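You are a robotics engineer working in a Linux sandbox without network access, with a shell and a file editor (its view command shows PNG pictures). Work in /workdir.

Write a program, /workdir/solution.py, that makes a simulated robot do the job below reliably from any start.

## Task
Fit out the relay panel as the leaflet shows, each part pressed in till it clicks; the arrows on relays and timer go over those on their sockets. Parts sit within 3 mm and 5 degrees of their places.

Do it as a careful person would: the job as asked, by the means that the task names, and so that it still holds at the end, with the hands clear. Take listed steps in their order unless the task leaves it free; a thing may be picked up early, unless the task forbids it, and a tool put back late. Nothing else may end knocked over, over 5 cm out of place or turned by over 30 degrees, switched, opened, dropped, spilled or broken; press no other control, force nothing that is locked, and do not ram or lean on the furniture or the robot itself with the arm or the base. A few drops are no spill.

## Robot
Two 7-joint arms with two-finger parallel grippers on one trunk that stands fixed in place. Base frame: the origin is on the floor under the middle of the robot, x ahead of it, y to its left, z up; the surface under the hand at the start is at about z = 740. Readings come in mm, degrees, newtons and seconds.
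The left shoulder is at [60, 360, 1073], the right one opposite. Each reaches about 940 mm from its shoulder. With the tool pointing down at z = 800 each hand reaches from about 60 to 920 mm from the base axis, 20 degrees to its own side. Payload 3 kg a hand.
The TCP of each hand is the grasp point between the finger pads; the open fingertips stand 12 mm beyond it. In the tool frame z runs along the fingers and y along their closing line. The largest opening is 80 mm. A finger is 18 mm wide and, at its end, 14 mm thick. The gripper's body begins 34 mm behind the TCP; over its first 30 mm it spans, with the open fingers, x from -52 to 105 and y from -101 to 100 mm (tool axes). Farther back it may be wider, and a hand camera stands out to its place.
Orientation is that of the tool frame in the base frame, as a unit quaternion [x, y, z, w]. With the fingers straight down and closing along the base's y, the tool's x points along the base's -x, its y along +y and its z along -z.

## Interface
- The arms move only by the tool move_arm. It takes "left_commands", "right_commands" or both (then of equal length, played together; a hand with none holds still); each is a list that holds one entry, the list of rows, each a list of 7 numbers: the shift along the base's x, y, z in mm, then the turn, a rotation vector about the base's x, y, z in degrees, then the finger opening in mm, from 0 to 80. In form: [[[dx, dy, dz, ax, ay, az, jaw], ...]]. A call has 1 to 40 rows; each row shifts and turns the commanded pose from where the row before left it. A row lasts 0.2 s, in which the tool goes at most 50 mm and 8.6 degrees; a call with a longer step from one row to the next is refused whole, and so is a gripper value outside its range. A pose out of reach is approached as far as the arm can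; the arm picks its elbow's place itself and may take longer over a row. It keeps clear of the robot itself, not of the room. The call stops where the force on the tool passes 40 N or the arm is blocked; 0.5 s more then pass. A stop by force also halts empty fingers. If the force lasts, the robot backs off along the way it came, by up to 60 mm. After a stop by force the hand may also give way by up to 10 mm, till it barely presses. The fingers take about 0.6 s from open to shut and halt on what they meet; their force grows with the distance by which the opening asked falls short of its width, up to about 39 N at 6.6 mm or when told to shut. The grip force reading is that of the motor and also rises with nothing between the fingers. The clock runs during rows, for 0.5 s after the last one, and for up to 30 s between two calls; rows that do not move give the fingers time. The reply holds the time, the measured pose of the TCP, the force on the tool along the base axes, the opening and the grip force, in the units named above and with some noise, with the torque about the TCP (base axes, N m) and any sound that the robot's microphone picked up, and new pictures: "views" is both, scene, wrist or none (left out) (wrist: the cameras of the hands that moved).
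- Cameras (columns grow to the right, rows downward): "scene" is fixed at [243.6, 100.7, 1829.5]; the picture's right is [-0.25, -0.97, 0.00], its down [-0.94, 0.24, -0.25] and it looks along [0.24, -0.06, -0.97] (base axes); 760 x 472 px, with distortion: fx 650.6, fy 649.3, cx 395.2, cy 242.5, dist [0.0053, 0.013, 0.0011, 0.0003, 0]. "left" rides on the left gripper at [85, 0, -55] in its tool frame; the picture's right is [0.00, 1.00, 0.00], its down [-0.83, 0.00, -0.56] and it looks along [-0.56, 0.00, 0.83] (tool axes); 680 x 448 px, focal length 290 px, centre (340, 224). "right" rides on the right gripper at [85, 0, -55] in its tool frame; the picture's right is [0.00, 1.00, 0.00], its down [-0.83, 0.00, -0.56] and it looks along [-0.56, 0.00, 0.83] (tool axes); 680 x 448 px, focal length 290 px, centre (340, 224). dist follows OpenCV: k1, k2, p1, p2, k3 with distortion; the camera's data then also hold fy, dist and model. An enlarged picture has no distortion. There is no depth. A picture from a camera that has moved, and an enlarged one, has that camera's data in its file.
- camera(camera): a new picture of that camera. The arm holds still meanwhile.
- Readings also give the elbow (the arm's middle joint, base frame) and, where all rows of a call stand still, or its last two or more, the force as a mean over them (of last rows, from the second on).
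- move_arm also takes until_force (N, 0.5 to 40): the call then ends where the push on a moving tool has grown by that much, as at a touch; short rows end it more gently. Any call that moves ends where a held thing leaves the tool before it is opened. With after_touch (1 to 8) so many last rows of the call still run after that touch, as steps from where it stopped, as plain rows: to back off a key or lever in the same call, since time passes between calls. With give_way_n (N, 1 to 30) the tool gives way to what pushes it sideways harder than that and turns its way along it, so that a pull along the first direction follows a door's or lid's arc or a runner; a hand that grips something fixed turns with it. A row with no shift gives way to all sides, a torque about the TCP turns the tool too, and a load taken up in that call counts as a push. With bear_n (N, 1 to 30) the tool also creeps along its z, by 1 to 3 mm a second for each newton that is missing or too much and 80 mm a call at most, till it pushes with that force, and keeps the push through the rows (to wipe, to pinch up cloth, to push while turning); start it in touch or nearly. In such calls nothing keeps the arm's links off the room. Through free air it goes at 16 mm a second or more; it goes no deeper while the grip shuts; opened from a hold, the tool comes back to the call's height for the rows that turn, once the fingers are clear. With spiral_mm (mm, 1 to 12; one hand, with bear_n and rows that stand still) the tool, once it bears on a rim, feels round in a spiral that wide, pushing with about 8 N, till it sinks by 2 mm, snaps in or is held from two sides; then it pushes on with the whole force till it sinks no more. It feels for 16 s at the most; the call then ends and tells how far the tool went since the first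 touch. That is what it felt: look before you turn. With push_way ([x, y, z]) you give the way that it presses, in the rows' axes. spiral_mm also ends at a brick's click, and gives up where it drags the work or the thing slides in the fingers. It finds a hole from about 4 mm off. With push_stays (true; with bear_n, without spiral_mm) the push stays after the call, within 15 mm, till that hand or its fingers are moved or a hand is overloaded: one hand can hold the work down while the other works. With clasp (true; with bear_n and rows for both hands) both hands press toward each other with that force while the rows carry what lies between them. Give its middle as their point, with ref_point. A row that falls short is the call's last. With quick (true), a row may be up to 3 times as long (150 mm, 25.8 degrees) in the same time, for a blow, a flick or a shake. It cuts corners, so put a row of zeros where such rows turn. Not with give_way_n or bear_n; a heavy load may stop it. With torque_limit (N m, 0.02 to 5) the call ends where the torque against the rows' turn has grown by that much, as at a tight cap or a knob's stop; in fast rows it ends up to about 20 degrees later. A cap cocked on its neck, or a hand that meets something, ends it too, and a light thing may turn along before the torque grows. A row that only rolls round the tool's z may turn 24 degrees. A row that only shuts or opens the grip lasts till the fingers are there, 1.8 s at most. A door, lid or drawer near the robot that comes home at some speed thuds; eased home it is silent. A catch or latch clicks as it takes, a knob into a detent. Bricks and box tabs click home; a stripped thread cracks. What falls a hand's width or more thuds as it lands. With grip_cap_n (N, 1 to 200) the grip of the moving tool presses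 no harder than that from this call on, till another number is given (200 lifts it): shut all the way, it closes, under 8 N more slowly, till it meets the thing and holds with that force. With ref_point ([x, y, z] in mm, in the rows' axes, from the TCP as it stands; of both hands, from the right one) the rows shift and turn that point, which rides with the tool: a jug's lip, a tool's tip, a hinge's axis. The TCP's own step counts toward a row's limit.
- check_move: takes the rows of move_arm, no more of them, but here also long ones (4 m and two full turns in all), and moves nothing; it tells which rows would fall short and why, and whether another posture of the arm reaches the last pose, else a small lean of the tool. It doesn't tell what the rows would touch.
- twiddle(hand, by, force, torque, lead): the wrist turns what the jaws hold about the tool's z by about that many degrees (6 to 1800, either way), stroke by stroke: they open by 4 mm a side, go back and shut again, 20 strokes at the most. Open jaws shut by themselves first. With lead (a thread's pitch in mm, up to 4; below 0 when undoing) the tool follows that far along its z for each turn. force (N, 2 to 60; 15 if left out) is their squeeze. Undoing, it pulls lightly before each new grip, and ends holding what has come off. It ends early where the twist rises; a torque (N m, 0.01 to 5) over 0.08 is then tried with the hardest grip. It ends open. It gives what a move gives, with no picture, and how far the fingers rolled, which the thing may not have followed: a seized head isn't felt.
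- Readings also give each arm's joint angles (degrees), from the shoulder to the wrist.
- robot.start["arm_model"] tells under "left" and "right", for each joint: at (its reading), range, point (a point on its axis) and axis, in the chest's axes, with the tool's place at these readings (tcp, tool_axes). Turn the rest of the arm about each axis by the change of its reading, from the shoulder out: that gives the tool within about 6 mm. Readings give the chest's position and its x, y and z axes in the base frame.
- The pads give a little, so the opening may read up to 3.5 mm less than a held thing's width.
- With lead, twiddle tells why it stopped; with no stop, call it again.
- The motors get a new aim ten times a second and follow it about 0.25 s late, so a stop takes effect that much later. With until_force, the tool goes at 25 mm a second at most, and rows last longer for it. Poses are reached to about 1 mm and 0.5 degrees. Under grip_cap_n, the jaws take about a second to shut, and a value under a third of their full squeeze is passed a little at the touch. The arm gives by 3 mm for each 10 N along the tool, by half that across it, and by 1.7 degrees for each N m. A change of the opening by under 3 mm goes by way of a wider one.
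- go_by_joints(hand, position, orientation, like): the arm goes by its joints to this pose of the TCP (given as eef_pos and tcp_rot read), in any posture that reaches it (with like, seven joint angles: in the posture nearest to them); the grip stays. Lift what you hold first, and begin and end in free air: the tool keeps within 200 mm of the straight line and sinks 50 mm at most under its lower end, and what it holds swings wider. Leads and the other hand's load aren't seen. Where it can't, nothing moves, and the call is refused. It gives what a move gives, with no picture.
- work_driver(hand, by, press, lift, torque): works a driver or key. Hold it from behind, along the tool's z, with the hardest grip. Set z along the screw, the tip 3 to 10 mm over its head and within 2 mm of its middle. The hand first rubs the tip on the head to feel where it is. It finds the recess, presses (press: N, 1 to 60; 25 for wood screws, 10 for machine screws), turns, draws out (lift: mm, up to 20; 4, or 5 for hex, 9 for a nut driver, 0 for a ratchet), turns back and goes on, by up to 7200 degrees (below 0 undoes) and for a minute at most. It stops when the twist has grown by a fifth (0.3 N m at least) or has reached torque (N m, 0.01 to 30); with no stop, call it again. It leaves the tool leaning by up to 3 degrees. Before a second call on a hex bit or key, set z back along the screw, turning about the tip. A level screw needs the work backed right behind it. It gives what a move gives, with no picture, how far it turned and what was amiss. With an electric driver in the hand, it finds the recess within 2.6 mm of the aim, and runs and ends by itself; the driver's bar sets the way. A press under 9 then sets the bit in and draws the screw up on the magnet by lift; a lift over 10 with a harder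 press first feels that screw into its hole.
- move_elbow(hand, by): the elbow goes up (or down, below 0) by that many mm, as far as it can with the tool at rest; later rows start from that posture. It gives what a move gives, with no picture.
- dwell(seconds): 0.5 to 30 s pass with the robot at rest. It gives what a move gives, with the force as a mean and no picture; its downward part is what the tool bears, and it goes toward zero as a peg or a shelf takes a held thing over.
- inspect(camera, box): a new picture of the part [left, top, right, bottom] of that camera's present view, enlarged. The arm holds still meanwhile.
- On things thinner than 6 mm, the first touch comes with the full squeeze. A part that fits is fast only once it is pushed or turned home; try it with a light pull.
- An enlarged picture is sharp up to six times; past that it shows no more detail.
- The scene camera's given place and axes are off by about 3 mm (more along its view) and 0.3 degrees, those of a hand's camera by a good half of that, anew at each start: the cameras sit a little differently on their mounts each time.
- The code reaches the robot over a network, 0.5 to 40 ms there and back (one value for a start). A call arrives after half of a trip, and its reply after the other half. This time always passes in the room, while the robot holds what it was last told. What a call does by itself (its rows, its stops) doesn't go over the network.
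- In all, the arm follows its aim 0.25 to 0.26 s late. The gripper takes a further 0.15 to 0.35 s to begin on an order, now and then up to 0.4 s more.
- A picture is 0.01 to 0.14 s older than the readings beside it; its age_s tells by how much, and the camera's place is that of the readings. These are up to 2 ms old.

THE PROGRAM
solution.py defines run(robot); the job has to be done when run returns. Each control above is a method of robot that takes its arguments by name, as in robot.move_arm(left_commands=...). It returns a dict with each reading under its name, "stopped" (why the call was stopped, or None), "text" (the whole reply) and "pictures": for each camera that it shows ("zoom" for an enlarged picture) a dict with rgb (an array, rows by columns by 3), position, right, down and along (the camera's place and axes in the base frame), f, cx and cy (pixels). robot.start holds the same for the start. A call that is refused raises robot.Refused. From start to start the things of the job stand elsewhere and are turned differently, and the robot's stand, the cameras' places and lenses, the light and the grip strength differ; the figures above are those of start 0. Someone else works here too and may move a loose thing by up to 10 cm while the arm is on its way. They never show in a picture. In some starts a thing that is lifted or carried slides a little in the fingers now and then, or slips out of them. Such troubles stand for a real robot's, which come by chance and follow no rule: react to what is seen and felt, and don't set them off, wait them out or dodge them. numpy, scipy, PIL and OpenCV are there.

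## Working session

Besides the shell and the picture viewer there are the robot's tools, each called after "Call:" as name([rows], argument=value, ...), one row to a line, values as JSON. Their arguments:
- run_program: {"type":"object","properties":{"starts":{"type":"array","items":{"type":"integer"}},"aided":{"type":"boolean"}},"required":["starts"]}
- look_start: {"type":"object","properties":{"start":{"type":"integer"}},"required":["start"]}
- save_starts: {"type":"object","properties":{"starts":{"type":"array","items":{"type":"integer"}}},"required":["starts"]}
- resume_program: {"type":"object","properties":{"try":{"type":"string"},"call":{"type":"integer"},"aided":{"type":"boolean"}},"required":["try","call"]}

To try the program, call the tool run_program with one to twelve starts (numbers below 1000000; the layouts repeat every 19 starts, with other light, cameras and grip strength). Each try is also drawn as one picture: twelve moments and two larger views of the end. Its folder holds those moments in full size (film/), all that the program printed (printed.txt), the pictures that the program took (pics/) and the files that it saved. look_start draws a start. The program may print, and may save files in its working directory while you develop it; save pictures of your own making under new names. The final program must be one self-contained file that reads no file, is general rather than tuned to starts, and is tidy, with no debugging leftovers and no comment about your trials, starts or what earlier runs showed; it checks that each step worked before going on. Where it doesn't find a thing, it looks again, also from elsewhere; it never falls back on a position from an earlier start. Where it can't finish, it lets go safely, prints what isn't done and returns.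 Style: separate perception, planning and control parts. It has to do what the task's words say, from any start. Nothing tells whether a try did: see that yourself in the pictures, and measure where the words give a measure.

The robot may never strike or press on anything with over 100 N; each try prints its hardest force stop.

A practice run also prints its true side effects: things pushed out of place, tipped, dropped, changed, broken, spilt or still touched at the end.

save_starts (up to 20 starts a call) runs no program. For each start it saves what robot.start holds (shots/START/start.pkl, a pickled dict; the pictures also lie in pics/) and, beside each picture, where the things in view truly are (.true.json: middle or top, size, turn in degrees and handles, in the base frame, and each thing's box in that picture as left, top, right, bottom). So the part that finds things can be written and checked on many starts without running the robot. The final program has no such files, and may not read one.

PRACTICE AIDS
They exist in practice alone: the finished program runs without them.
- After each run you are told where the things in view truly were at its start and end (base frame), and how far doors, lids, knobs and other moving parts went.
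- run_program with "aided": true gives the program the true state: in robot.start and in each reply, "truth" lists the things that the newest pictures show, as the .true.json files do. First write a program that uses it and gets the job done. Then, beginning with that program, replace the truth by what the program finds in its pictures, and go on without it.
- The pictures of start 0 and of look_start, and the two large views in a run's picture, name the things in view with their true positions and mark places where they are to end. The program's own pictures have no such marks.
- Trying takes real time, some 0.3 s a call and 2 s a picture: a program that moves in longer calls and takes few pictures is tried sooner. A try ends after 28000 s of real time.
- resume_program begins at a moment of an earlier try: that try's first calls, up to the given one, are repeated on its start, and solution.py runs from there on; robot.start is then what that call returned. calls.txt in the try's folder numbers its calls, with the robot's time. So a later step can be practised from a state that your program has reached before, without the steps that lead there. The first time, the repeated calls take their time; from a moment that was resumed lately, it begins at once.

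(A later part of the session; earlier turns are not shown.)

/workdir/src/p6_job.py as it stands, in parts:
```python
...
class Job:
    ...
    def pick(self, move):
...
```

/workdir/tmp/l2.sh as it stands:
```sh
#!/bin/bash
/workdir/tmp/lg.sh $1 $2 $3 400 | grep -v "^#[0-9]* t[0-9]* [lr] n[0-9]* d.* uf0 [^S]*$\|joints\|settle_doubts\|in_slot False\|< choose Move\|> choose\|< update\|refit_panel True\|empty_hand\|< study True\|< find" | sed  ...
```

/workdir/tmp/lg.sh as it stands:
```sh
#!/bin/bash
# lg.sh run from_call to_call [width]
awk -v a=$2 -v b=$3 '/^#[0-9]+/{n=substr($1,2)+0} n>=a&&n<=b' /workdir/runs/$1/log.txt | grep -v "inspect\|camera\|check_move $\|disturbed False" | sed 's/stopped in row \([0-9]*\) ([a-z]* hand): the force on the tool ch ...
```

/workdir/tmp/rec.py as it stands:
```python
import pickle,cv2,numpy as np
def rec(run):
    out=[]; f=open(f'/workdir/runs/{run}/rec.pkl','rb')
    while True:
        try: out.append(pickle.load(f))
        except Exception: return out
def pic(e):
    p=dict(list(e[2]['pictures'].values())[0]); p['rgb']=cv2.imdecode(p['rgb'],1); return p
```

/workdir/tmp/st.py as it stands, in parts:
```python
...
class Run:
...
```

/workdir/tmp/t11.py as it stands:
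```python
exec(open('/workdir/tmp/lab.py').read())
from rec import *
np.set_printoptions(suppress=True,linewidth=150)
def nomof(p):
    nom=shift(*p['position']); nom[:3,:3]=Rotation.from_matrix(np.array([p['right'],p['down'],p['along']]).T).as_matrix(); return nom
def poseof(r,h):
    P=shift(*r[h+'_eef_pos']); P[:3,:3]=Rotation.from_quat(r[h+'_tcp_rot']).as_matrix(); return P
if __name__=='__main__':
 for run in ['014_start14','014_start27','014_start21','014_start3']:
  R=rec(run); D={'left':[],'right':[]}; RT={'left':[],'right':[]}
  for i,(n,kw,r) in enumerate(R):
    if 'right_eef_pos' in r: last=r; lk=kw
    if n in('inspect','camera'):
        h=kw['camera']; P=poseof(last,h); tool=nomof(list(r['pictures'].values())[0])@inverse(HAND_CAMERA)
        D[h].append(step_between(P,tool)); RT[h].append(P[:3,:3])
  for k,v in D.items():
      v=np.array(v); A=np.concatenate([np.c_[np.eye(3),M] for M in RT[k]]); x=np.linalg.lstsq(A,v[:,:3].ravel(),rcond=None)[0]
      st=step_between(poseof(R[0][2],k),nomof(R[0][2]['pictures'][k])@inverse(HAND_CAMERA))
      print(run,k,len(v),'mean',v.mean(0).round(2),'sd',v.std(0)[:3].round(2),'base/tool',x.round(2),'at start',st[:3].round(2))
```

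Call:
run_program(starts=[50,51,52,53,54,55,56,57,58,59,60,61], aided=true)

```text
start 50: the program ran to its end; ended at 2514 s after 1329 calls; force stops 0; side effects: none; picture: runs/021_start50/film.png
truly, at the start (base frame, mm): relay panel middle [510.0, 84.0, 759.0], turned -88.0 degrees; cartridge fuse middle [327.0, 257.0, 747.0], turned -114.0 degrees; cartridge fuse middle [331.0, 98.0, 747.0], turned 140.0 degrees; cartridge fuse middle [390.0, 181.0, 747.0], turned -47.0 degrees; fuse cover middle [494.0, 398.0, 775.0], turned -170.0 degrees; amber relay middle [642.0, -150.0, 757.0], turned -110.0 degrees; amber relay middle [311.0, 176.0, 771.0], turned 178.0 degrees; amber relay middle [404.0, -310.0, 771.0], turned 149.0 degrees; blue timer middle [477.0, -274.0, 784.0], turned -144.0 degrees; green terminal plug middle [369.0, -59.0, 754.0], turned 153.0 degrees; orange terminal plug middle [607.0, -220.0, 755.0], turned -122.0 degrees; relay panel leaflet middle [812.0, 19.0, 873.0], turned -81.0 degrees; relay board middle [474.0, -190.0, 752.0], turned -90.0 degrees; fuse board middle [441.0, 387.0, 750.0], turned -79.0 degrees
truly, at the end (base frame, mm): relay panel middle [510.0, 84.0, 759.0], turned -88.0 degrees; cartridge fuse middle [507.0, 181.0, 773.0], turned 92.0 degrees; cartridge fuse middle [540.0, 181.0, 773.0], turned -88.0 degrees; cartridge fuse middle [474.0, 179.0, 773.0], turned -88.0 degrees; fuse cover middle [507.0, 180.0, 779.0], turned -88.0 degrees; amber relay middle [475.0, 93.0, 787.0], turned -88.0 degrees; amber relay middle [545.0, 31.0, 787.0], turned -87.0 degrees; amber relay middle [543.0, 95.0, 787.0], turned -88.0 degrees; blue timer middle [477.0, 29.0, 789.0], turned -88.0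 degrees; green terminal plug middle [543.0, -31.0, 768.0], turned -88.0 degrees; orange terminal plug middle [483.0, -32.0, 768.0], turned -88.0 degrees
#102 middle fuse: the hand was stopped on its way
#103 The fuse is out of the fingers.
#285 back fuse: the hand was stopped on its way
#286 The fuse is out of the fingers.
#533 fuse cover: the hand was stopped on its way
#534 The fuse cover is out of the fingers.
#628 relay K1: the hand was stopped on its way
#629 The relay is out of the fingers.
#761 relay K2: the hand was stopped on its way
#762 The relay is out of the fingers.
#1046 relay K3: the hand was stopped on its way
#1223 green plug X1: the hand was stopped on its way
#1224 The green plug is out of the fingers.
#1329 All parts are home.
real 4050 cpu 951

start 51: the program ran to its end; ended at 1420 s after 914 calls; force stops 0; side effects: none; picture: runs/021_start51/film.png
truly, at the start (base frame, mm): relay panel middle [608.0, 26.0, 759.0], turned 11.0 degrees; cartridge fuse middle [428.0, 201.0, 747.0], turned -18.0 degrees; cartridge fuse middle [410.0, 90.0, 747.0], turned -146.0 degrees; cartridge fuse middle [537.0, 370.0, 757.0], turned -6.0 degrees; fuse cover middle [654.0, 379.0, 775.0], turned -5.0 degrees; amber relay middle [410.0, -157.0, 771.0], turned 78.0 degrees; amber relay middle [432.0, -274.0, 771.0], turned -86.0 degrees; amber relay middle [591.0, -374.0, 781.0], turned -40.0 degrees; blue timer middle [716.0, -277.0, 774.0], turned -172.0 degrees; green terminal plug middle [665.0, -170.0, 747.0], turned -172.0 degrees; orange terminal plug middle [460.0, -124.0, 755.0], turned -72.0 degrees; relay board middle [574.0, -290.0, 752.0], turned -90.0 degrees; fuse board middle [602.0, 279.0, 750.0], turned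 -87.0 degrees
truly, at the end (base frame, mm): relay panel middle [608.0, 26.0, 759.0], turned 11.0 degrees; cartridge fuse middle [520.0, -24.0, 773.0], turned 11.0 degrees; cartridge fuse middle [508.0, 40.0, 773.0], turned -169.0 degrees; cartridge fuse middle [514.0, 8.0, 773.0], turned 11.0 degrees; fuse cover middle [514.0, 8.0, 780.0], turned 11.0 degrees; amber relay middle [592.0, 58.0, 787.0], turned 11.0 degrees; amber relay middle [654.0, 70.0, 787.0], turned 11.0 degrees; amber relay middle [604.0, -9.0, 787.0], turned 11.0 degrees; blue timer middle [667.0, 3.0, 789.0], turned 11.0 degrees; green terminal plug middle [716.0, 78.0, 768.0], turned 11.0 degrees; orange terminal plug middle [728.0, 19.0, 768.0], turned 11.0 degrees
#117 middle fuse: the hand was stopped on its way
#118 The fuse is out of the fingers.
#199 back fuse: the hand was stopped on its way
#200 The fuse is out of the fingers.
#361 fuse cover: the hand was stopped on its way
#362 The fuse cover is out of the fingers.
#412 relay K1: the hand was stopped on its way
#413 The relay is out of the fingers.
#624 timer: the hand was stopped on its way
#625 The timer is out of the fingers.
#806 green plug X1: the hand was stopped on its way
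#807 The green plug is out of the fingers.
#914 All parts are home.
real 2033 cpu 278

start 52: the program ran to its end; ended at 1969 s after 1213 calls; force stops 0; side effects: none; picture: runs/021_start52/film.png
truly, at the start (base frame, mm): relay panel middle [665.0, -91.0, 759.0], turned 173.0 degrees; cartridge fuse middle [743.0, 60.0, 747.0], turned 179.0 degrees; cartridge fuse middle [532.0, 87.0, 747.0], turned 125.0 degrees; cartridge fuse middle [530.0, 172.0, 747.0], turned -108.0 degrees; fuse cover middle [729.0, 212.0, 775.0], turned -80.0 degrees; amber relay middle [795.0, -281.0, 771.0], turned 76.0 degrees; amber relay middle [635.0, -382.0, 781.0], turned 70.0 degrees; amber relay middle [511.0, -288.0, 771.0], turned 23.0 degrees; blue timer middle [779.0, -411.0, 784.0], turned -85.0 degrees; green terminal plug middle [603.0, -254.0, 754.0], turned -124.0 degrees; orange terminal plug middle [507.0, -399.0, 755.0], turned -81.0 degrees; relay board middle [674.0, -390.0, 752.0], turned -90.0 degrees; fuse board middle [674.0, 170.0, 750.0], turned -90.0 degrees
truly, at the end (base frame, mm): relay panel middle [665.0, -91.0, 759.0], turned 173.0 degrees; cartridge fuse middle [757.0, -136.0, 773.0], turned 173.0 degrees; cartridge fuse middle [761.0, -103.0, 773.0], turned -7.0 degrees; cartridge fuse middle [700.0, -95.0, 764.0], turned 20.0 degrees; fuse cover middle [729.0, 212.0, 775.0], turned -80.0 degrees; amber relay middle [795.0, -281.0, 771.0], turned 76.0 degrees; amber relay middle [635.0, -382.0, 781.0], turned 70.0 degrees; amber relay middle [511.0, -288.0, 771.0], turned 23.0 degrees; blue timer middle [779.0, -411.0, 784.0], turned -85.0 degrees; green terminal plug middle [603.0, -254.0, 754.0], turned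 -124.0 degrees; orange terminal plug middle [507.0, -399.0, 755.0], turned -81.0 degrees
#108 middle fuse: the hand was stopped on its way
#109 The fuse is out of the fingers.
#195 back fuse: the hand was stopped on its way
#196 The fuse is out of the fingers.
#299 back fuse: things do not lie as they did
#328 back fuse: the fuse is not where it was
#388 back fuse: the fuse is not where it was
#514 front fuse: the fuse is not where it was
#563 front fuse: the fuse is not where it was
#1210 Given up: the front fuse could not be fitted
#1213 Not done: front fuse, fuse cover, relay K1, relay K2, relay K3, timer, green plug X1, orange plug X2
real 3163 cpu 542

start 53: the program ran to its end; ended at 2048 s after 1260 calls; force stops 0; side effects: rp fuse on the floor; picture: runs/021_start53/film.png
truly, at the start (base frame, mm): relay panel middle [551.0, -14.0, 759.0], turned -87.0 degrees; cartridge fuse middle [313.0, 126.0, 747.0], turned -102.0 degrees; cartridge fuse middle [333.0, 221.0, 747.0], turned 129.0 degrees; cartridge fuse middle [595.0, 253.0, 757.0], turned 79.0 degrees; fuse cover middle [411.0, 375.0, 771.0], turned 108.0 degrees; amber relay middle [335.0, -279.0, 771.0], turned -116.0 degrees; amber relay middle [360.0, -84.0, 771.0], turned 157.0 degrees; amber relay middle [303.0, -201.0, 771.0], turned 97.0 degrees; blue timer middle [389.0, -8.0, 774.0], turned -106.0 degrees; green terminal plug middle [532.0, -364.0, 764.0], turned 5.0 degrees; orange terminal plug middle [499.0, -421.0, 747.0], turned 55.0 degrees; fuse board middle [505.0, 270.0, 750.0], turned -88.0 degrees; relay board middle [462.0, -291.0, 752.0], turned -92.0 degrees; relay panel leaflet middle [765.0, -28.0, 873.0], turned -94.0 degrees
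truly, at the end (base frame, mm): relay panel middle [551.0, -14.0, 759.0], turned -87.0 degrees; cartridge fuse middle [579.0, 83.0, 773.0], turned -87.0 degrees; cartridge fuse middle [197.0, 190.0, 7.0], turned 72.0 degrees; cartridge fuse middle [546.0, 81.0, 773.0], turned 93.0 degrees; fuse cover middle [411.0, 375.0, 771.0], turned 108.0 degrees; amber relay middle [335.0, -279.0, 771.0], turned -116.0 degrees; amber relay middle [360.0, -84.0, 771.0], turned 157.0 degrees; amber relay middle [303.0, -201.0, 771.0], turned 97.0 degrees; blue timer middle [389.0, -8.0, 774.0], turned -106.0 degrees; green terminal plug middle [532.0, -364.0, 764.0], turned 5.0 degrees; orange terminal plug middle [499.0, -421.0, 747.0], turned 55.0 degrees
#188 front fuse: the hand was stopped on its way
#189 The fuse is out of the fingers.
#253 front fuse: no way is seen to bring the fuse
#316 front fuse: no way is seen to bring the fuse
#1259 Given up: the front fuse could not be fitted
#1260 Not done: front fuse, fuse cover, relay K1, relay K2, relay K3, timer, green plug X1, orange plug X2
real 3089 cpu 481

start 54: the program ran to its end; ended at 2191 s after 1314 calls; force stops 0; side effects: rp fuse on the floor; picture: runs/021_start54/film.png
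truly, at the start (base frame, mm): relay panel middle [517.0, -99.0, 759.0], turned -83.0 degrees; cartridge fuse middle [673.0, 112.0, 747.0], turned 114.0 degrees; cartridge fuse middle [383.0, 69.0, 747.0], turned 119.0 degrees; cartridge fuse middle [444.0, 258.0, 757.0], turned 81.0 degrees; fuse cover middle [571.0, 286.0, 773.0], turned 69.0 degrees; amber relay middle [360.0, -292.0, 771.0], turned -46.0 degrees; amber relay middle [366.0, -438.0, 771.0], turned -160.0 degrees; amber relay middle [533.0, -293.0, 781.0], turned -34.0 degrees; blue timer middle [637.0, -335.0, 784.0], turned 65.0 degrees; green terminal plug middle [510.0, -519.0, 747.0], turned 16.0 degrees; orange terminal plug middle [548.0, -465.0, 764.0], turned -54.0 degrees; relay board middle [524.0, -390.0, 752.0], turned -90.0 degrees; fuse board middle [524.0, 170.0, 750.0], turned -90.0 degrees
truly, at the end (base frame, mm): relay panel middle [517.0, -99.0, 759.0], turned -83.0 degrees; cartridge fuse middle [538.0, 0.0, 773.0], turned 97.0 degrees; cartridge fuse middle [249.0, 42.0, 7.0], turned -109.0 degrees; cartridge fuse middle [505.0, -4.0, 773.0], turned 97.0 degrees; fuse cover middle [571.0, 286.0, 773.0], turned 69.0 degrees; amber relay middle [360.0, -292.0, 771.0], turned -46.0 degrees; amber relay middle [366.0, -438.0, 771.0], turned -160.0 degrees; amber relay middle [533.0, -293.0, 781.0], turned -34.0 degrees; blue timer middle [637.0, -335.0, 784.0], turned 65.0 degrees; green terminal plug middle [510.0, -519.0, 747.0], turned 16.0 degrees; orange terminal plug middle [548.0, -465.0, 764.0], turned -54.0 degrees
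#106 middle fuse: the hand was stopped on its way
#107 The fuse is out of the fingers.
#259 front fuse: the hand was stopped on its way
#260 The fuse is out of the fingers.
#322 front fuse: no way is seen to bring the fuse
#381 front fuse: no way is seen to bring the fuse
#1313 Given up: the front fuse could not be fitted
#1314 Not done: front fuse, fuse cover, relay K1, relay K2, relay K3, timer, green plug X1, orange plug X2
real 3251 cpu 532

start 55: the program ran to its end; ended at 761 s after 599 calls; force stops 0; side effects: none; picture: runs/021_start55/film.png
truly, at the start (base frame, mm): relay panel middle [548.0, 36.0, 759.0], turned 161.0 degrees; cartridge fuse middle [372.0, 252.0, 747.0], turned 80.0 degrees; cartridge fuse middle [609.0, 240.0, 757.0], turned -133.0 degrees; cartridge fuse middle [484.0, 389.0, 753.0], turned 81.0 degrees; fuse cover middle [564.0, 362.0, 775.0], turned -24.0 degrees; amber relay middle [542.0, -176.0, 771.0], turned -110.0 degrees; amber relay middle [431.0, -143.0, 771.0], turned 99.0 degrees; blue timer middle [595.0, -347.0, 784.0], turned 102.0 degrees; green terminal plug middle [659.0, -122.0, 754.0], turned 77.0 degrees; orange terminal plug middle [524.0, -121.0, 755.0], turned 21.0 degrees; relay board middle [533.0, -297.0, 752.0], turned -93.0 degrees; fuse board middle [524.0, 270.0, 750.0], turned -90.0 degrees; relay panel leaflet middle [842.0, 6.0, 873.0], turned -90.0 degrees
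truly, at the end (base frame, mm): relay panel middle [548.0, 36.0, 759.0], turned 161.0 degrees; cartridge fuse middle [581.0, 23.0, 764.0], turned 141.0 degrees; cartridge fuse middle [639.0, 4.0, 773.0], turned 161.0 degrees; cartridge fuse middle [484.0, 389.0, 753.0], turned 81.0 degrees; fuse cover middle [564.0, 362.0, 775.0], turned -24.0 degrees; amber relay middle [542.0, -176.0, 771.0], turned -110.0 degrees; amber relay middle [431.0, -143.0, 771.0], turned 99.0 degrees; amber relay middle [384.0, -352.0, 771.0], turned 7.0 degrees; blue timer middle [595.0, -347.0, 784.0], turned 102.0 degrees; green terminal plug middle [659.0, -122.0, 754.0], turned 77.0 degrees; orange terminal plug middle [524.0, -121.0, 755.0], turned 21.0 degrees
#105 middle fuse: the hand was stopped on its way
#106 The fuse is out of the fingers.
#185 back fuse: the hand was stopped on its way
#186 The fuse is out of the fingers.
#212 back fuse: the fuse is not where it was
#236 back fuse: the fuse is not where it was
#596 Given up: the back fuse could not be fitted
#599 Not done: back fuse, front fuse, fuse cover, relay K1, relay K2, relay K3, timer, green plug X1, orange plug X2
real 1507 cpu 244

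start 56: the program ran to its end; ended at 2453 s after 1469 calls; force stops 0; side effects: rp fuse on the floor; picture: runs/021_start56/film.png
truly, at the start (base frame, mm): relay panel middle [639.0, -125.0, 759.0], turned -88.0 degrees; cartridge fuse middle [616.0, 143.0, 757.0], turned 31.0 degrees; cartridge fuse middle [513.0, -29.0, 747.0], turned -78.0 degrees; cartridge fuse middle [775.0, 93.0, 747.0], turned -56.0 degrees; fuse cover middle [568.0, 267.0, 775.0], turned -120.0 degrees; amber relay middle [767.0, -81.0, 771.0], turned 54.0 degrees; amber relay middle [623.0, -408.0, 777.0], turned 90.0 degrees; amber relay middle [489.0, -111.0, 771.0], turned 82.0 degrees; blue timer middle [477.0, -293.0, 774.0], turned 165.0 degrees; green terminal plug middle [757.0, -422.0, 754.0], turned 116.0 degrees; orange terminal plug middle [472.0, -482.0, 754.0], turned 122.0 degrees; relay board middle [624.0, -390.0, 752.0], turned -90.0 degrees; fuse board middle [606.0, 191.0, 750.0], turned -90.0 degrees
truly, at the end (base frame, mm): relay panel middle [638.0, -125.0, 759.0], turned -88.0 degrees; cartridge fuse middle [669.0, -28.0, 773.0], turned 92.0 degrees; cartridge fuse middle [636.0, -29.0, 773.0], turned -88.0 degrees; fuse cover middle [568.0, 267.0, 775.0], turned -120.0 degrees; amber relay middle [767.0, -81.0, 771.0], turned 54.0 degrees; amber relay middle [623.0, -408.0, 777.0], turned 90.0 degrees; amber relay middle [489.0, -111.0, 771.0], turned 82.0 degrees; blue timer middle [477.0, -293.0, 774.0], turned 165.0 degrees; green terminal plug middle [757.0, -422.0, 754.0], turned 116.0 degrees; orange terminal plug middle [472.0, -482.0, 754.0], turned 122.0 degrees
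#93 middle fuse: things do not lie as they did
#137 middle fuse: the hand was stopped on its way
#138 The fuse is out of the fingers.
#251 back fuse: the hand was stopped on its way
#252 The fuse is out of the fingers.
#400 front fuse: no way is seen to bring the fuse
#461 front fuse: no way is seen to bring the fuse
#1468 Given up: the front fuse could not be fitted
#1469 Not done: front fuse, fuse cover, relay K1, relay K2, relay K3, timer, green plug X1, orange plug X2
real 3448 cpu 579

start 57: the program ran to its end; ended at 2275 s after 1239 calls; force stops 0; side effects: none; picture: runs/021_start57/film.png
truly, at the start (base frame, mm): relay panel middle [490.0, 44.0, 759.0], turned -90.0 degrees; cartridge fuse middle [557.0, 284.0, 757.0], turned 103.0 degrees; cartridge fuse middle [354.0, 317.0, 755.0], turned -11.0 degrees; cartridge fuse middle [331.0, 133.0, 747.0], turned -155.0 degrees; fuse cover middle [397.0, 440.0, 770.0], turned 107.0 degrees; amber relay middle [548.0, -103.0, 770.0], turned 175.0 degrees; amber relay middle [607.0, -169.0, 771.0], turned 143.0 degrees; amber relay middle [368.0, -359.0, 771.0], turned 53.0 degrees; blue timer middle [479.0, -271.0, 784.0], turned -69.0 degrees; green terminal plug middle [620.0, -274.0, 754.0], turned -38.0 degrees; orange terminal plug middle [363.0, -8.0, 755.0], turned -20.0 degrees; fuse board middle [477.0, 317.0, 750.0], turned -91.0 degrees; relay board middle [474.0, -240.0, 752.0], turned -90.0 degrees; relay panel leaflet middle [814.0, -5.0, 873.0], turned -110.0 degrees
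truly, at the end (base frame, mm): relay panel middle [489.0, 45.0, 759.0], turned -90.0 degrees; cartridge fuse middle [521.0, 140.0, 773.0], turned -90.0 degrees; cartridge fuse middle [488.0, 141.0, 773.0], turned 90.0 degrees; cartridge fuse middle [455.0, 140.0, 773.0], turned 90.0 degrees; fuse cover middle [488.0, 141.0, 779.0], turned 90.0 degrees; amber relay middle [455.0, 54.0, 787.0], turned -90.0 degrees; amber relay middle [523.0, -9.0, 787.0], turned -90.0 degrees; amber relay middle [523.0, 55.0, 787.0], turned -90.0 degrees; blue timer middle [455.0, -10.0, 790.0], turned -89.0 degrees; green terminal plug middle [520.0, -71.0, 767.0], turned -90.0 degrees; orange terminal plug middle [460.0, -71.0, 768.0], turned -90.0 degrees
#327 front fuse: the hand was stopped on its way
#328 The fuse is out of the fingers.
#483 relay K1: the hand was stopped on its way
#484 The relay is out of the fingers.
#564 relay K2: the hand was stopped on its way
#565 The relay is out of the fingers.
#732 relay K3: the hand was stopped on its way
#897 timer: the timer is not seen in the fingers
#898 The timer is out of the fingers.
#958 green plug X1: the hand was stopped on its way
#959 The green plug is out of the fingers.
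#1147 orange plug X2: the orange plug is not seen in the fingers
#1239 All parts are home.
real 3702 cpu 728

start 58: the program ran to its end; ended at 2783 s after 1733 calls; force stops 0; side effects: rp relay on the floor; picture: runs/021_start58/film.png
truly, at the start (base frame, mm): relay panel middle [528.0, -87.0, 759.0], turned -4.0 degrees; cartridge fuse middle [421.0, 117.0, 757.0], turned 22.0 degrees; cartridge fuse middle [676.0, 93.0, 747.0], turned -156.0 degrees; cartridge fuse middle [491.0, 103.0, 757.0], turned 98.0 degrees; fuse cover middle [607.0, 197.0, 775.0], turned -95.0 degrees; amber relay middle [543.0, -283.0, 781.0], turned 159.0 degrees; amber relay middle [388.0, -409.0, 771.0], turned -87.0 degrees; amber relay middle [358.0, -289.0, 757.0], turned -109.0 degrees; blue timer middle [641.0, -429.0, 784.0], turned 59.0 degrees; green terminal plug middle [488.0, -404.0, 757.0], turned -122.0 degrees; orange terminal plug middle [435.0, -229.0, 754.0], turned 54.0 degrees; relay board middle [531.0, -380.0, 752.0], turned -89.0 degrees; fuse board middle [526.0, 176.0, 750.0], turned -86.0 degrees; relay panel leaflet middle [854.0, -186.0, 873.0], turned -110.0 degrees
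truly, at the end (base frame, mm): relay panel middle [528.0, -87.0, 759.0], turned -4.0 degrees; cartridge fuse middle [432.0, -81.0, 773.0], turned 176.0 degrees; cartridge fuse middle [430.0, -114.0, 773.0], turned 176.0 degrees; cartridge fuse middle [434.0, -48.0, 773.0], turned 176.0 degrees; fuse cover middle [432.0, -81.0, 779.0], turned 176.0 degrees; amber relay middle [584.0, -56.0, 787.0], turned -4.0 degrees; amber relay middle [520.0, -52.0, 787.0], turned -3.0 degrees; blue timer middle [641.0, -429.0, 784.0], turned 59.0 degrees; green terminal plug middle [488.0, -404.0, 757.0], turned -122.0 degrees; orange terminal plug middle [431.0, -229.0, 755.0], turned 65.0 degrees
#408 relay K1: the hand was stopped on its way
#409 The relay is out of the fingers.
#495 relay K2: the hand was stopped on its way
#496 The relay is out of the fingers.
#689 relay K3: no way is seen to bring the relay
#752 relay K3: no way is seen to bring the relay
#1732 Given up: the relay K3 could not be fitted
#1733 Not done: relay K3, timer, green plug X1, orange plug X2
real 3689 cpu 584

start 59: the program ran to its end; ended at 1639 s after 998 calls; force stops 0; side effects: none; picture: runs/021_start59/film.png
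truly, at the start (base frame, mm): relay panel middle [654.0, 90.0, 759.0], turned -90.0 degrees; cartridge fuse middle [465.0, 203.0, 747.0], turned -57.0 degrees; cartridge fuse middle [540.0, 110.0, 747.0], turned 174.0 degrees; cartridge fuse middle [732.0, 455.0, 757.0], turned -137.0 degrees; fuse cover middle [575.0, 338.0, 775.0], turned 100.0 degrees; amber relay middle [488.0, -313.0, 771.0], turned -139.0 degrees; amber relay middle [769.0, 62.0, 771.0], turned -93.0 degrees; amber relay middle [476.0, 54.0, 771.0], turned 7.0 degrees; blue timer middle [768.0, -76.0, 774.0], turned -149.0 degrees; green terminal plug middle [711.0, -257.0, 764.0], turned -112.0 degrees; orange terminal plug middle [570.0, -269.0, 764.0], turned -163.0 degrees; relay board middle [606.0, -194.0, 752.0], turned -86.0 degrees; fuse board middle [645.0, 387.0, 750.0], turned -88.0 degrees
truly, at the end (base frame, mm): relay panel middle [654.0, 90.0, 759.0], turned -90.0 degrees; cartridge fuse middle [687.0, 186.0, 773.0], turned -90.0 degrees; cartridge fuse middle [621.0, 186.0, 773.0], turned 90.0 degrees; cartridge fuse middle [654.0, 186.0, 773.0], turned -90.0 degrees; fuse cover middle [654.0, 186.0, 779.0], turned 90.0 degrees; amber relay middle [688.0, 36.0, 787.0], turned -90.0 degrees; amber relay middle [688.0, 100.0, 787.0], turned -90.0 degrees; amber relay middle [620.0, 100.0, 787.0], turned -90.0 degrees; blue timer middle [620.0, 36.0, 789.0], turned -90.0 degrees; green terminal plug middle [684.0, -26.0, 768.0], turned -90.0 degrees; orange terminal plug middle [624.0, -25.0, 768.0], turned -90.0 degrees
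#102 middle fuse: the hand was stopped on its way
#103 The fuse is out of the fingers.
#299 fuse cover: the hand was stopped on its way
#300 The fuse cover is out of the fingers.
#380 relay K1: the hand was stopped on its way
#381 The relay is out of the fingers.
#546 relay K3: the hand was stopped on its way
#547 The relay is out of the fingers.
#856 orange plug X2: the hand was stopped on its way
#857 The orange plug is out of the fingers.
#998 All parts are home.
real 2648 cpu 398

start 60: the program ran to its end; ended at 1693 s after 967 calls; force stops 0; side effects: none; picture: runs/021_start60/film.png
truly, at the start (base frame, mm): relay panel middle [604.0, -60.0, 759.0], turned -90.0 degrees; cartridge fuse middle [427.0, 97.0, 747.0], turned -32.0 degrees; cartridge fuse middle [564.0, 176.0, 757.0], turned -46.0 degrees; cartridge fuse middle [468.0, -104.0, 747.0], turned -15.0 degrees; fuse cover middle [489.0, 314.0, 772.0], turned -37.0 degrees; amber relay middle [715.0, -109.0, 771.0], turned -164.0 degrees; amber relay middle [420.0, -34.0, 771.0], turned -130.0 degrees; amber relay middle [472.0, -161.0, 771.0], turned -101.0 degrees; blue timer middle [733.0, -261.0, 774.0], turned 136.0 degrees; green terminal plug middle [417.0, -146.0, 754.0], turned -153.0 degrees; orange terminal plug middle [474.0, -209.0, 754.0], turned 135.0 degrees; relay board middle [536.0, -365.0, 752.0], turned -82.0 degrees; fuse board middle [594.0, 244.0, 750.0], turned -85.0 degrees; relay panel leaflet middle [864.0, 38.0, 873.0], turned -86.0 degrees
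truly, at the end (base frame, mm): relay panel middle [604.0, -60.0, 759.0], turned -90.0 degrees; cartridge fuse middle [604.0, 36.0, 773.0], turned -90.0 degrees; cartridge fuse middle [571.0, 36.0, 773.0], turned -90.0 degrees; cartridge fuse middle [637.0, 36.0, 773.0], turned 90.0 degrees; fuse cover middle [604.0, 36.0, 779.0], turned -90.0 degrees; amber relay middle [570.0, -50.0, 787.0], turned -89.0 degrees; amber relay middle [638.0, -50.0, 787.0], turned -90.0 degrees; amber relay middle [638.0, -114.0, 787.0], turned -90.0 degrees; blue timer middle [570.0, -114.0, 789.0], turned -90.0 degrees; green terminal plug middle [634.0, -175.0, 768.0], turned -90.0 degrees; orange terminal plug middle [574.0, -176.0, 767.0], turned -89.0 degrees
#353 fuse cover: the hand was stopped on its way
#354 The fuse cover is out of the fingers.
#475 relay K2: the hand was stopped on its way
#476 The relay is out of the fingers.
#821 green plug X1: the hand was stopped on its way
#822 The green plug is out of the fingers.
#967 All parts are home.
real 2933 cpu 482

start 61: the program ran to its end; ended at 1968 s after 1074 calls; force stops 0; side effects: none; picture: runs/021_start61/film.png
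truly, at the start (base frame, mm): relay panel middle [533.0, -64.0, 759.0], turned -85.0 degrees; cartridge fuse middle [652.0, 93.0, 747.0], turned -65.0 degrees; cartridge fuse middle [726.0, 150.0, 757.0], turned -112.0 degrees; cartridge fuse middle [641.0, 352.0, 747.0], turned 169.0 degrees; fuse cover middle [686.0, 258.0, 775.0], turned 140.0 degrees; amber relay middle [658.0, -62.0, 771.0], turned -28.0 degrees; amber relay middle [781.0, -237.0, 771.0], turned 90.0 degrees; amber relay middle [605.0, -454.0, 771.0], turned 125.0 degrees; blue timer middle [738.0, -167.0, 757.0], turned 95.0 degrees; green terminal plug middle [758.0, -69.0, 754.0], turned 137.0 degrees; orange terminal plug middle [792.0, -323.0, 747.0], turned -90.0 degrees; fuse board middle [624.0, 220.0, 750.0], turned -90.0 degrees; relay board middle [624.0, -340.0, 752.0], turned -90.0 degrees
truly, at the end (base frame, mm): relay panel middle [533.0, -63.0, 759.0], turned -85.0 degrees; cartridge fuse middle [525.0, 33.0, 773.0], turned 95.0 degrees; cartridge fuse middle [558.0, 35.0, 773.0], turned -85.0 degrees; cartridge fuse middle [492.0, 29.0, 773.0], turned -85.0 degrees; fuse cover middle [525.0, 32.0, 779.0], turned 95.0 degrees; amber relay middle [566.0, -50.0, 787.0], turned -85.0 degrees; amber relay middle [498.0, -56.0, 787.0], turned -85.0 degrees; amber relay middle [571.0, -114.0, 787.0], turned -85.0 degrees; blue timer middle [503.0, -120.0, 789.0], turned -85.0 degrees; green terminal plug middle [572.0, -177.0, 768.0], turned -85.0 degrees; orange terminal plug middle [512.0, -181.0, 768.0], turned -85.0 degrees
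#103 middle fuse: the hand was stopped on its way
#104 The fuse is out of the fingers.
#239 front fuse: the hand was stopped on its way
#240 The fuse is out of the fingers.
#495 relay K3: things do not lie as they did
#538 relay K3: the hand was stopped on its way
#539 The relay is out of the fingers.
#582 relay K3: the relay is not where it was
#734 timer: the hand was stopped on its way
#735 The timer is out of the fingers.
#1074 All parts are home.
real 3381 cpu 614
```

```bash
cd /workdir; cat > tmp/t19.py <<'E'
exec(open('/workdir/tmp/st.py').read())
import sys,re
for run in sys.argv[1:]:
    r=Run(run); L=open(f'/workdir/runs/{run}/log.txt').read().split('\n'); print('==',run, 'edge x',r.states[0][1]['table'][:,0].min())
    n=0
    for l in L:
        if l.startswith('#'): n=int(l[1:].split()[0])
        if l.startswith('INJECT') or ('> pick' in l and 'PINCH' in l): print(n,l[:170])
E
OMP_NUM_THREADS=1 python3 tmp/t19.py 021_start53 021_start54 021_start56 021_start58; grep -c "> pick.*PINCH" runs/021*/log.txt
```

```text
== 021_start53 edge x 285.0
186 INJECT fuse [513.0, 80.4, 825.1]
== 021_start54 edge x 333.0
104 INJECT fuse [504.6, -4.1, 825.4]
257 INJECT fuse [470.1, -6.6, 824.8]
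== 021_start56 edge x 426.0
135 INJECT fuse [670.5, -13.6, 825.3]
249 INJECT fuse [670.0, -26.6, 825.8]
== 021_start58 edge x 336.0
89 > pick Move(fuse@[421.0, 117.6, 757.1]y-158.3t0.0 left grasp[-2.4, -0.3, 11.2] lean12.0 w18.0 gap8.0 PINCH rel8.0 -> [609.0, 369.0, 747.2]y81.7t0.0 None c8.7)
178 > pick Move(fuse@[491.2, 103.4, 757.0]y-81.7t0.0 left grasp[17.0, -0.2, 14.7] lean36.0 w16.0 gap8.0 PINCH rel8.0 -> [492.0, 360.0, 747.2]y8.3t0.0 None c11.8)
406 INJECT relay [528.9, -132.6, 864.5]
runs/021_start50/log.txt:1
runs/021_start51/log.txt:0
runs/021_start52/log.txt:1
runs/021_start53/log.txt:0
runs/021_start54/log.txt:0
runs/021_start55/log.txt:0
runs/021_start56/log.txt:0
runs/021_start57/log.txt:2
runs/021_start58/log.txt:2
runs/021_start59/log.txt:2
runs/021_start60/log.txt:3
runs/021_start61/log.txt:1
```

```bash
cd /workdir; for r in runs/021*; do echo == $r; grep -A40 "> pick.*PINCH" $r/log.txt | grep "> pick.*PINCH\|uf20\|PRINT\|put_down\|^! " | cut -c1-150 | head -8; done
```

```text
== runs/021_start50
> pick Move(fuse@[560.7, 126.5, 754.3]y179.4t0.0 left grasp[0.0, -5.0, 13.2] lean0.0 w52.0 gap8.0 PINCH rel8.0 -> [654.0, 279.0, 747.2]y179.4t0.0 None
#403 t692 l n8 d[0.0, 0.0, 22.0] uf20 -> [561.0, 130.2, 789.0] F[0.6, 1.1, 0.3] w50.1 
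== runs/021_start51
== runs/021_start52
> pick Move(fuse@[703.0, -93.6, 763.3]y-135.7t22.8 left grasp[23.6, -0.0, 14.3] lean58.8 w16.0 gap8.0 PINCH rel8.0 -> [627.0, 45.0, 756.5]y104.3t22.8 
#797 t1303 l n8 d[0.0, 0.0, 22.0] uf20 -> [691.1, -105.9, 807.3] F[-1.0, 0.1, 0.3] w12.9 
== runs/021_start53
== runs/021_start54
== runs/021_start55
== runs/021_start56
== runs/021_start57
> pick Move(fuse@[330.8, 132.7, 746.9]y-154.8t0.0 left grasp[-0.0, 0.0, 9.2] lean0.0 w54.0 gap8.0 PINCH rel8.0 -> [681.0, 252.0, 747.2]y115.2t0.0 None
#99 t190 l n8 d[0.0, 0.0, 22.0] uf20 -> [330.3, 133.0, 779.2] F[-0.3, -0.2, 0.3] w50.8 
> pick Move(fuse@[556.4, 284.1, 756.5]y-76.5t0.0 left grasp[-0.1, 3.0, 10.0] lean12.0 w52.0 gap8.0 PINCH rel8.0 -> [672.0, 225.0, 747.2]y133.5t0.0 Non
#191 t375 l n8 d[0.0, 0.0, 22.0] uf20 -> [560.5, 285.0, 788.1] F[0.0, 0.2, 0.2] w49.9 
> put_down
== runs/021_start58
> pick Move(fuse@[421.0, 117.6, 757.1]y-158.3t0.0 left grasp[-2.4, -0.3, 11.2] lean12.0 w18.0 gap8.0 PINCH rel8.0 -> [609.0, 369.0, 747.2]y81.7t0.0 No
#99 t192 l n8 d[0.0, 0.0, 22.0] uf20 -> [422.4, 118.2, 790.1] F[-0.8, -0.4, 0.1] w12.8 
> put_down
> pick Move(fuse@[491.2, 103.4, 757.0]y-81.7t0.0 left grasp[17.0, -0.2, 14.7] lean36.0 w16.0 gap8.0 PINCH rel8.0 -> [492.0, 360.0, 747.2]y8.3t0.0 None
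#189 t366 l n8 d[0.0, 0.0, 22.0] uf20 -> [495.0, 86.6, 793.1] F[0.8, 0.0, -0.6] w12.6 
> put_down
== runs/021_start59
> pick Move(relay@[643.0, 117.2, 781.5]y-157.7t85.4 left grasp[-18.6, -13.3, 7.5] lean84.8 w52.0 gap8.0 PINCH rel8.0 -> [645.0, 423.0, 773.8]y82.3t85.
#583 t916 l n8 d[0.0, 0.0, 22.0] uf20 -> [639.4, 110.5, 826.8] F[0.0, 1.2, 0.3] w50.0 
> put_down
> pick Move(orange plug@[570.6, -269.2, 763.9]y-162.8t0.0 right grasp[-6.3, 0.1, 5.6] lean12.0 w16.0 gap8.0 PINCH rel8.0 -> [609.0, -432.0, 754.3]y77.
#800 t1290 r n8 d[0.0, 0.0, 22.0] uf20 -> [576.3, -267.8, 790.9] F[0.8, -0.1, 0.2] w14.5 
> put_down
== runs/021_start60
> pick Move(fuse@[427.0, 97.4, 746.9]y147.8t0.0 left grasp[-0.0, 0.0, 9.2] lean0.0 w54.0 gap8.0 PINCH rel8.0 -> [600.0, 279.0, 757.2]y27.8t0.0 None c9
#100 t187 l n8 d[0.0, 0.0, 22.0] uf20 -> [427.5, 97.7, 778.1] F[-0.1, 0.5, -0.6] w50.9 
> put_down
> pick Move(fuse@[563.5, 175.8, 756.7]y-45.8t0.0 left grasp[10.1, 0.0, 13.9] lean36.0 w16.0 gap8.0 PINCH rel8.0 -> [690.0, 441.0, 747.2]y44.2t0.0 None
#264 t475 l n8 d[0.0, 0.0, 22.0] uf20 -> [570.6, 169.4, 792.9] F[0.7, -0.7, -0.3] w13.0 
> put_down
> pick Move(orange plug@[474.0, -208.6, 754.6]y135.1t0.0 right grasp[0.0, 3.7, 6.7] lean12.0 w26.0 gap8.0 PINCH rel8.0 -> [780.0, -252.0, 754.3]y-164.
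#901 t1590 r n8 d[0.0, 0.0, 22.0] uf20 -> [471.6, -210.7, 783.3] F[-1.1, -0.9, 1.0] w24.5 
== runs/021_start61
> pick Move(timer@[505.8, -92.8, 783.4]y-84.7t92.6 right grasp[6.8, 9.3, -1.6] lean92.6 w70.0 gap5.0 PINCH rel5.0 -> [690.0, 9.0, 761.3]y155.3t92.6 No
#769 t1386 r n8 d[0.0, 0.0, 22.0] uf20 -> [508.0, -97.1, 816.1] F[-0.1, -0.1, -1.1] w66.5 
> put_down
```

```bash
cd /workdir; tmp/l2.sh 021_start58 480 515 170 | grep -v "check_move\|> study\|> look_round" | head -24; echo; tmp/l2.sh 021_start55 184 262 170 | grep -v "check_move\|> look_round" | head -30; tmp/lg.sh 021_start55 184 262 600 | grep "< find" | cut -c1-300 | head; grep -n "inspect" runs/021_start55/log.txt | awk -F'[#: ]' '$3>186 && $3<240 {print $3}' | tr '\n' ' '; cat tmp/mont.py
```

```text
< examine S(relay@[358.9, -289.1, 756.0]y-56.1t90.0 c0.75 e0.77) 
> pick Move(relay@[358.9, -289.1, 756.0]y-56.1t90.0 left grasp[3.3, 0.0, 19.7] lean56.3 w34.0 gap8.0  rel8.0 -> [726.0, 45.0, 771.4]y-120.0t0.0 None c17.7)
#486 t854 l n6 d[0.0, 0.0, -25.6] uf6 -> [340.8, -282.2, 801.2] F[-0.2, 0.2, -0.3] w80.1 
< hover S(relay@[361.4, -290.0, 756.0]y123.9t90.0 c0.35 e0.72)
#489 t857 l n2 d[2.4, -1.0, -5.0] uf5 -> [342.0, -282.9, 795.1] F[0.9, -0.5, -0.4] w50.2 
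#490 t858 l n6 d[0.2, -0.2, -21.6] uf5 -> [342.2, -283.2, 774.7] F[-0.6, -0.1, -0.4] w50.2 
#491 t860 l n8 d[0.2, -0.1, -15.1] uf5 -> [342.8, -282.5, 758.8] F[-0.1, 0.1, -0.3] w50.2 
#493 t864 l n8 d[0.0, 0.0, 22.0] uf20 -> [342.7, -284.0, 781.8] F[0.1, -0.2, -0.7] w33.7 
PRINT relay K2: the hand was stopped on its way
PRINT The relay is out of the fingers.
#497 t870 l n8 d[0.0, 0.0, 36.6] uf10 -> [341.4, -283.8, 870.7] F[0.3, 0.4, 0.1] w0.0 

PRINT back fuse: the hand was stopped on its way
PRINT The fuse is out of the fingers.
#187 t299 l n9 d[0.0, 0.0, 43.6] uf10 -> [626.8, -24.7, 870.0] F[-0.8, 0.4, 0.6] w0.0 
< examine S(fuse@[581.3, 23.0, 764.8]y140.6t9.9 c0.77 e0.82) 
> study fuse@[581.3, 23.0, 764.8]y140.6t9.9
< examine S(fuse@[581.2, 22.4, 764.5]y141.1t10.9 c-0.01 e0.87) 
< study False 
! choose the fuse is not where it was
PRINT back fuse: the fuse is not where it was
< examine S(fuse@[581.3, 23.2, 764.9]y141.1t9.5 c0.29 e0.86) 
> study fuse@[581.3, 23.2, 764.9]y141.1t9.5
< examine S(fuse@[581.4, 22.2, 764.2]y-38.8t10.7 c0.04 e0.81) 
< study False 
! choose the fuse is not where it was
PRINT back fuse: the fuse is not where it was
< examine S(fuse@[581.4, 23.1, 764.8]y-38.8t9.1 c0.36 e0.86) 
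> study fuse@[581.4, 23.1, 764.8]y-38.8t9.1
< examine S(fuse@[581.3, 22.5, 764.8]y141.2t10.8 c0.00 e0.87) 
< study False 
! choose the fuse is not where it was
PRINT back fuse: the fuse is not where it was
< find (S(fuse@[581.3, 23.0, 764.8]y140.6t9.9 c0.77 e0.82), [])  [5.1s]
< find (S(fuse@[581.3, 23.2, 764.9]y141.1t9.5 c0.29 e0.86), [])  [3.9s]
< find (S(fuse@[581.4, 23.1, 764.8]y-38.8t9.1 c0.36 e0.86), [])  [4.0s]
206 209 212 230 233 236 import sys; sys.path.insert(0,'/workdir/tmp')
from rec import *
R=rec(sys.argv[1]); ims=[]
for n in map(int,sys.argv[2:]):
    im=pic(R[n])['rgb'].copy(); cv2.putText(im,str(n),(5,25),0,0.8,(255,255,0),2); ims.append(cv2.resize(im,(510,336)))
while len(ims)%3: ims.append(0*ims[0])
cv2.imwrite('/workdir/tmp/m.png',np.vstack([np.hstack(ims[i:i+3]) for i in range(0,len(ims),3)])[...,::-1])
```

```bash
cd /workdir; tmp/l2.sh 021_start52 194 1210 150 | grep -v "check_move\|> look_round\|> study\|^#\|< study\|! choose\|fit_in_hand\|choose_for_held" | awk '{k=$1 $2 $3 $4; print}' | head -64
```

```text
PRINT back fuse: the hand was stopped on its way
PRINT The fuse is out of the fingers.
< examine S(fuse@[702.6, -93.7, 763.1]y-136.2t21.7 c0.00 e0.87) 
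< examine S(fuse@[561.5, -133.1, 748.2]y0.8t0.0 c-0.03 e0.21) 
< examine S(fuse@[703.2, -93.8, 763.3]y44.5t23.0 c-0.02 e0.91) 
> survey .
< examine S(fuse@[702.4, -93.5, 763.7]y-134.4t21.7 c0.39 e0.84) 
< examine S(fuse@[742.7, 59.9, 746.6]y-1.0t0.0 c0.75 e0.95) 
> pick Move(fuse@[742.7, 59.9, 746.6]y-1.0t0.0 left grasp[0.0, -3.0, 6.5] lean0.0 w51.0 gap8.0  rel8.0 -> [699.0, 27.0, 747.2]y0.0t0.0 None c18.9)
< hover S(fuse@[742.7, 60.2, 746.6]y-0.9t0.0 c0.71 e0.92)
> put_down
> let_go
< examine S(fuse@[699.8, 26.9, 746.4]y0.2t0.0 c0.79 e0.87) 
> pick Move(fuse@[699.8, 26.9, 746.4]y0.2t0.0 right grasp[4.0, 0.0, 8.5] lean0.0 w13.7 gap8.0  rel3.0 -> [755.0, -136.1, 773.0]y-7.0t0.0 back fuse c5.
< hover S(fuse@[698.9, 26.7, 746.4]y5.8t0.0 c-0.71 e0.14)
! pick things do not lie as they did
PRINT back fuse: things do not lie as they did
< examine S(fuse@[763.2, -20.9, 747.3]y172.5t0.0 c0.86 e0.86) 
< examine S(fuse@[703.2, -93.7, 762.8]y44.4t22.6 c0.02 e0.92) 
PRINT back fuse: the fuse is not where it was
< examine S(fuse@[577.4, -116.3, 746.0]y84.0t2.9 c-0.21 e0.48) 
< examine S(fuse@[703.0, -93.6, 763.0]y-135.8t21.2 c0.03 e0.85) 
< examine S(fuse@[703.1, -93.8, 763.4]y44.6t23.0 c0.00 e0.95) 
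> survey .
< examine S(fuse@[702.2, -93.6, 763.7]y-134.6t22.1 c0.47 e0.82) 
< examine S(fuse@[699.2, -96.7, 768.1]y-132.7t5.7 c-0.06 e0.56) 
PRINT back fuse: the fuse is not where it was
< examine S(fuse@[565.9, -131.4, 749.6]y-178.6t10.0 c-0.02 e0.23) 
< examine S(fuse@[703.0, -93.7, 763.0]y43.8t21.4 c-0.02 e0.86) 
> survey .
< examine S(fuse@[702.1, -93.4, 764.0]y-134.5t22.0 c0.40 e0.83) 
< examine S(fuse@[764.0, -20.5, 747.0]y-7.0t0.0 c0.84 e0.93) 
> pick Move(fuse@[764.0, -20.5, 747.0]y-7.0t0.0 right grasp[0.0, 6.0, 6.5] lean0.0 w51.0 gap8.0  rel8.0 -> [762.0, -576.0, 747.2]y-90.0t0.0 None c22.0
< hover S(fuse@[764.2, -19.7, 747.0]y-6.9t0.0 c0.71 e0.94)
> put_down
> let_go
< examine S(fuse@[770.7, -576.1, 747.2]y-89.7t0.0 c0.78 e0.90) 
> pick Move(fuse@[770.7, -576.1, 747.2]y-89.7t0.0 right grasp[4.0, 0.0, 6.5] lean0.0 w13.7 gap8.0  rel3.0 -> [754.9, -136.1, 773.0]y-7.0t0.0 back fuse
< hover S(fuse@[770.6, -576.0, 747.2]y-89.5t0.0 c0.60 e0.90)
> press_in
< press_in True 
> let_go
> confirm fuse@[756.8, -136.1, 773.2]y-6.9t0.0 back fuse
< glance S(fuse@[756.1, -136.0, 773.2]y-6.9t0.0 c0.10 e0.97)
< in_slot True [756.1, -136.0, 773.2]y-6.9t0.0 seat [756.1, -136.0, 773.0]y173.1t0.0
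PRINT back fuse: home
> fill front fuse
< examine S(fuse@[699.4, -97.4, 766.0]y-134.6t8.4 c-0.07 e0.56) 
PRINT front fuse: the fuse is not where it was
< examine S(fuse@[580.8, -119.6, 751.7]y93.8t0.0 c-0.41 e0.48) 
< examine S(fuse@[699.0, -97.4, 778.9]y-94.7t5.5 c-0.06 e0.49) 
> survey .
< examine S(fuse@[702.2, -93.4, 763.9]y-134.9t21.7 c0.49 e0.84) 
< examine S(fuse@[703.3, -93.7, 763.1]y44.6t22.9 c-0.05 e0.94) 
PRINT front fuse: the fuse is not where it was
< examine S(fuse@[573.0, -115.9, 740.1]y75.4t0.0 c-0.38 e0.11) 
< examine S(fuse@[703.0, -93.6, 763.2]y-135.9t21.3 c0.04 e0.85) 
< examine S(fuse@[706.2, -91.8, 761.1]y62.1t0.0 c-0.12 e0.51) 
> survey .
< examine S(fuse@[702.1, -93.4, 763.9]y-134.8t21.5 c0.44 e0.83) 
< examine S(fuse@[710.1, -86.4, 759.7]y-116.3t2.8 c-0.09 e0.48) 
PRINT front fuse: the fuse is not where it was
< examine S(fuse@[703.0, -93.6, 762.5]y44.2t21.4 c0.03 e0.87) 
< examine S(fuse@[567.6, -123.1, 756.4]y-164.0t8.6 c-0.21 e0.34) 
```

```bash
cd /workdir; python3 tmp/mont.py 021_start55 206 209 212
```

```text
(no output)
```

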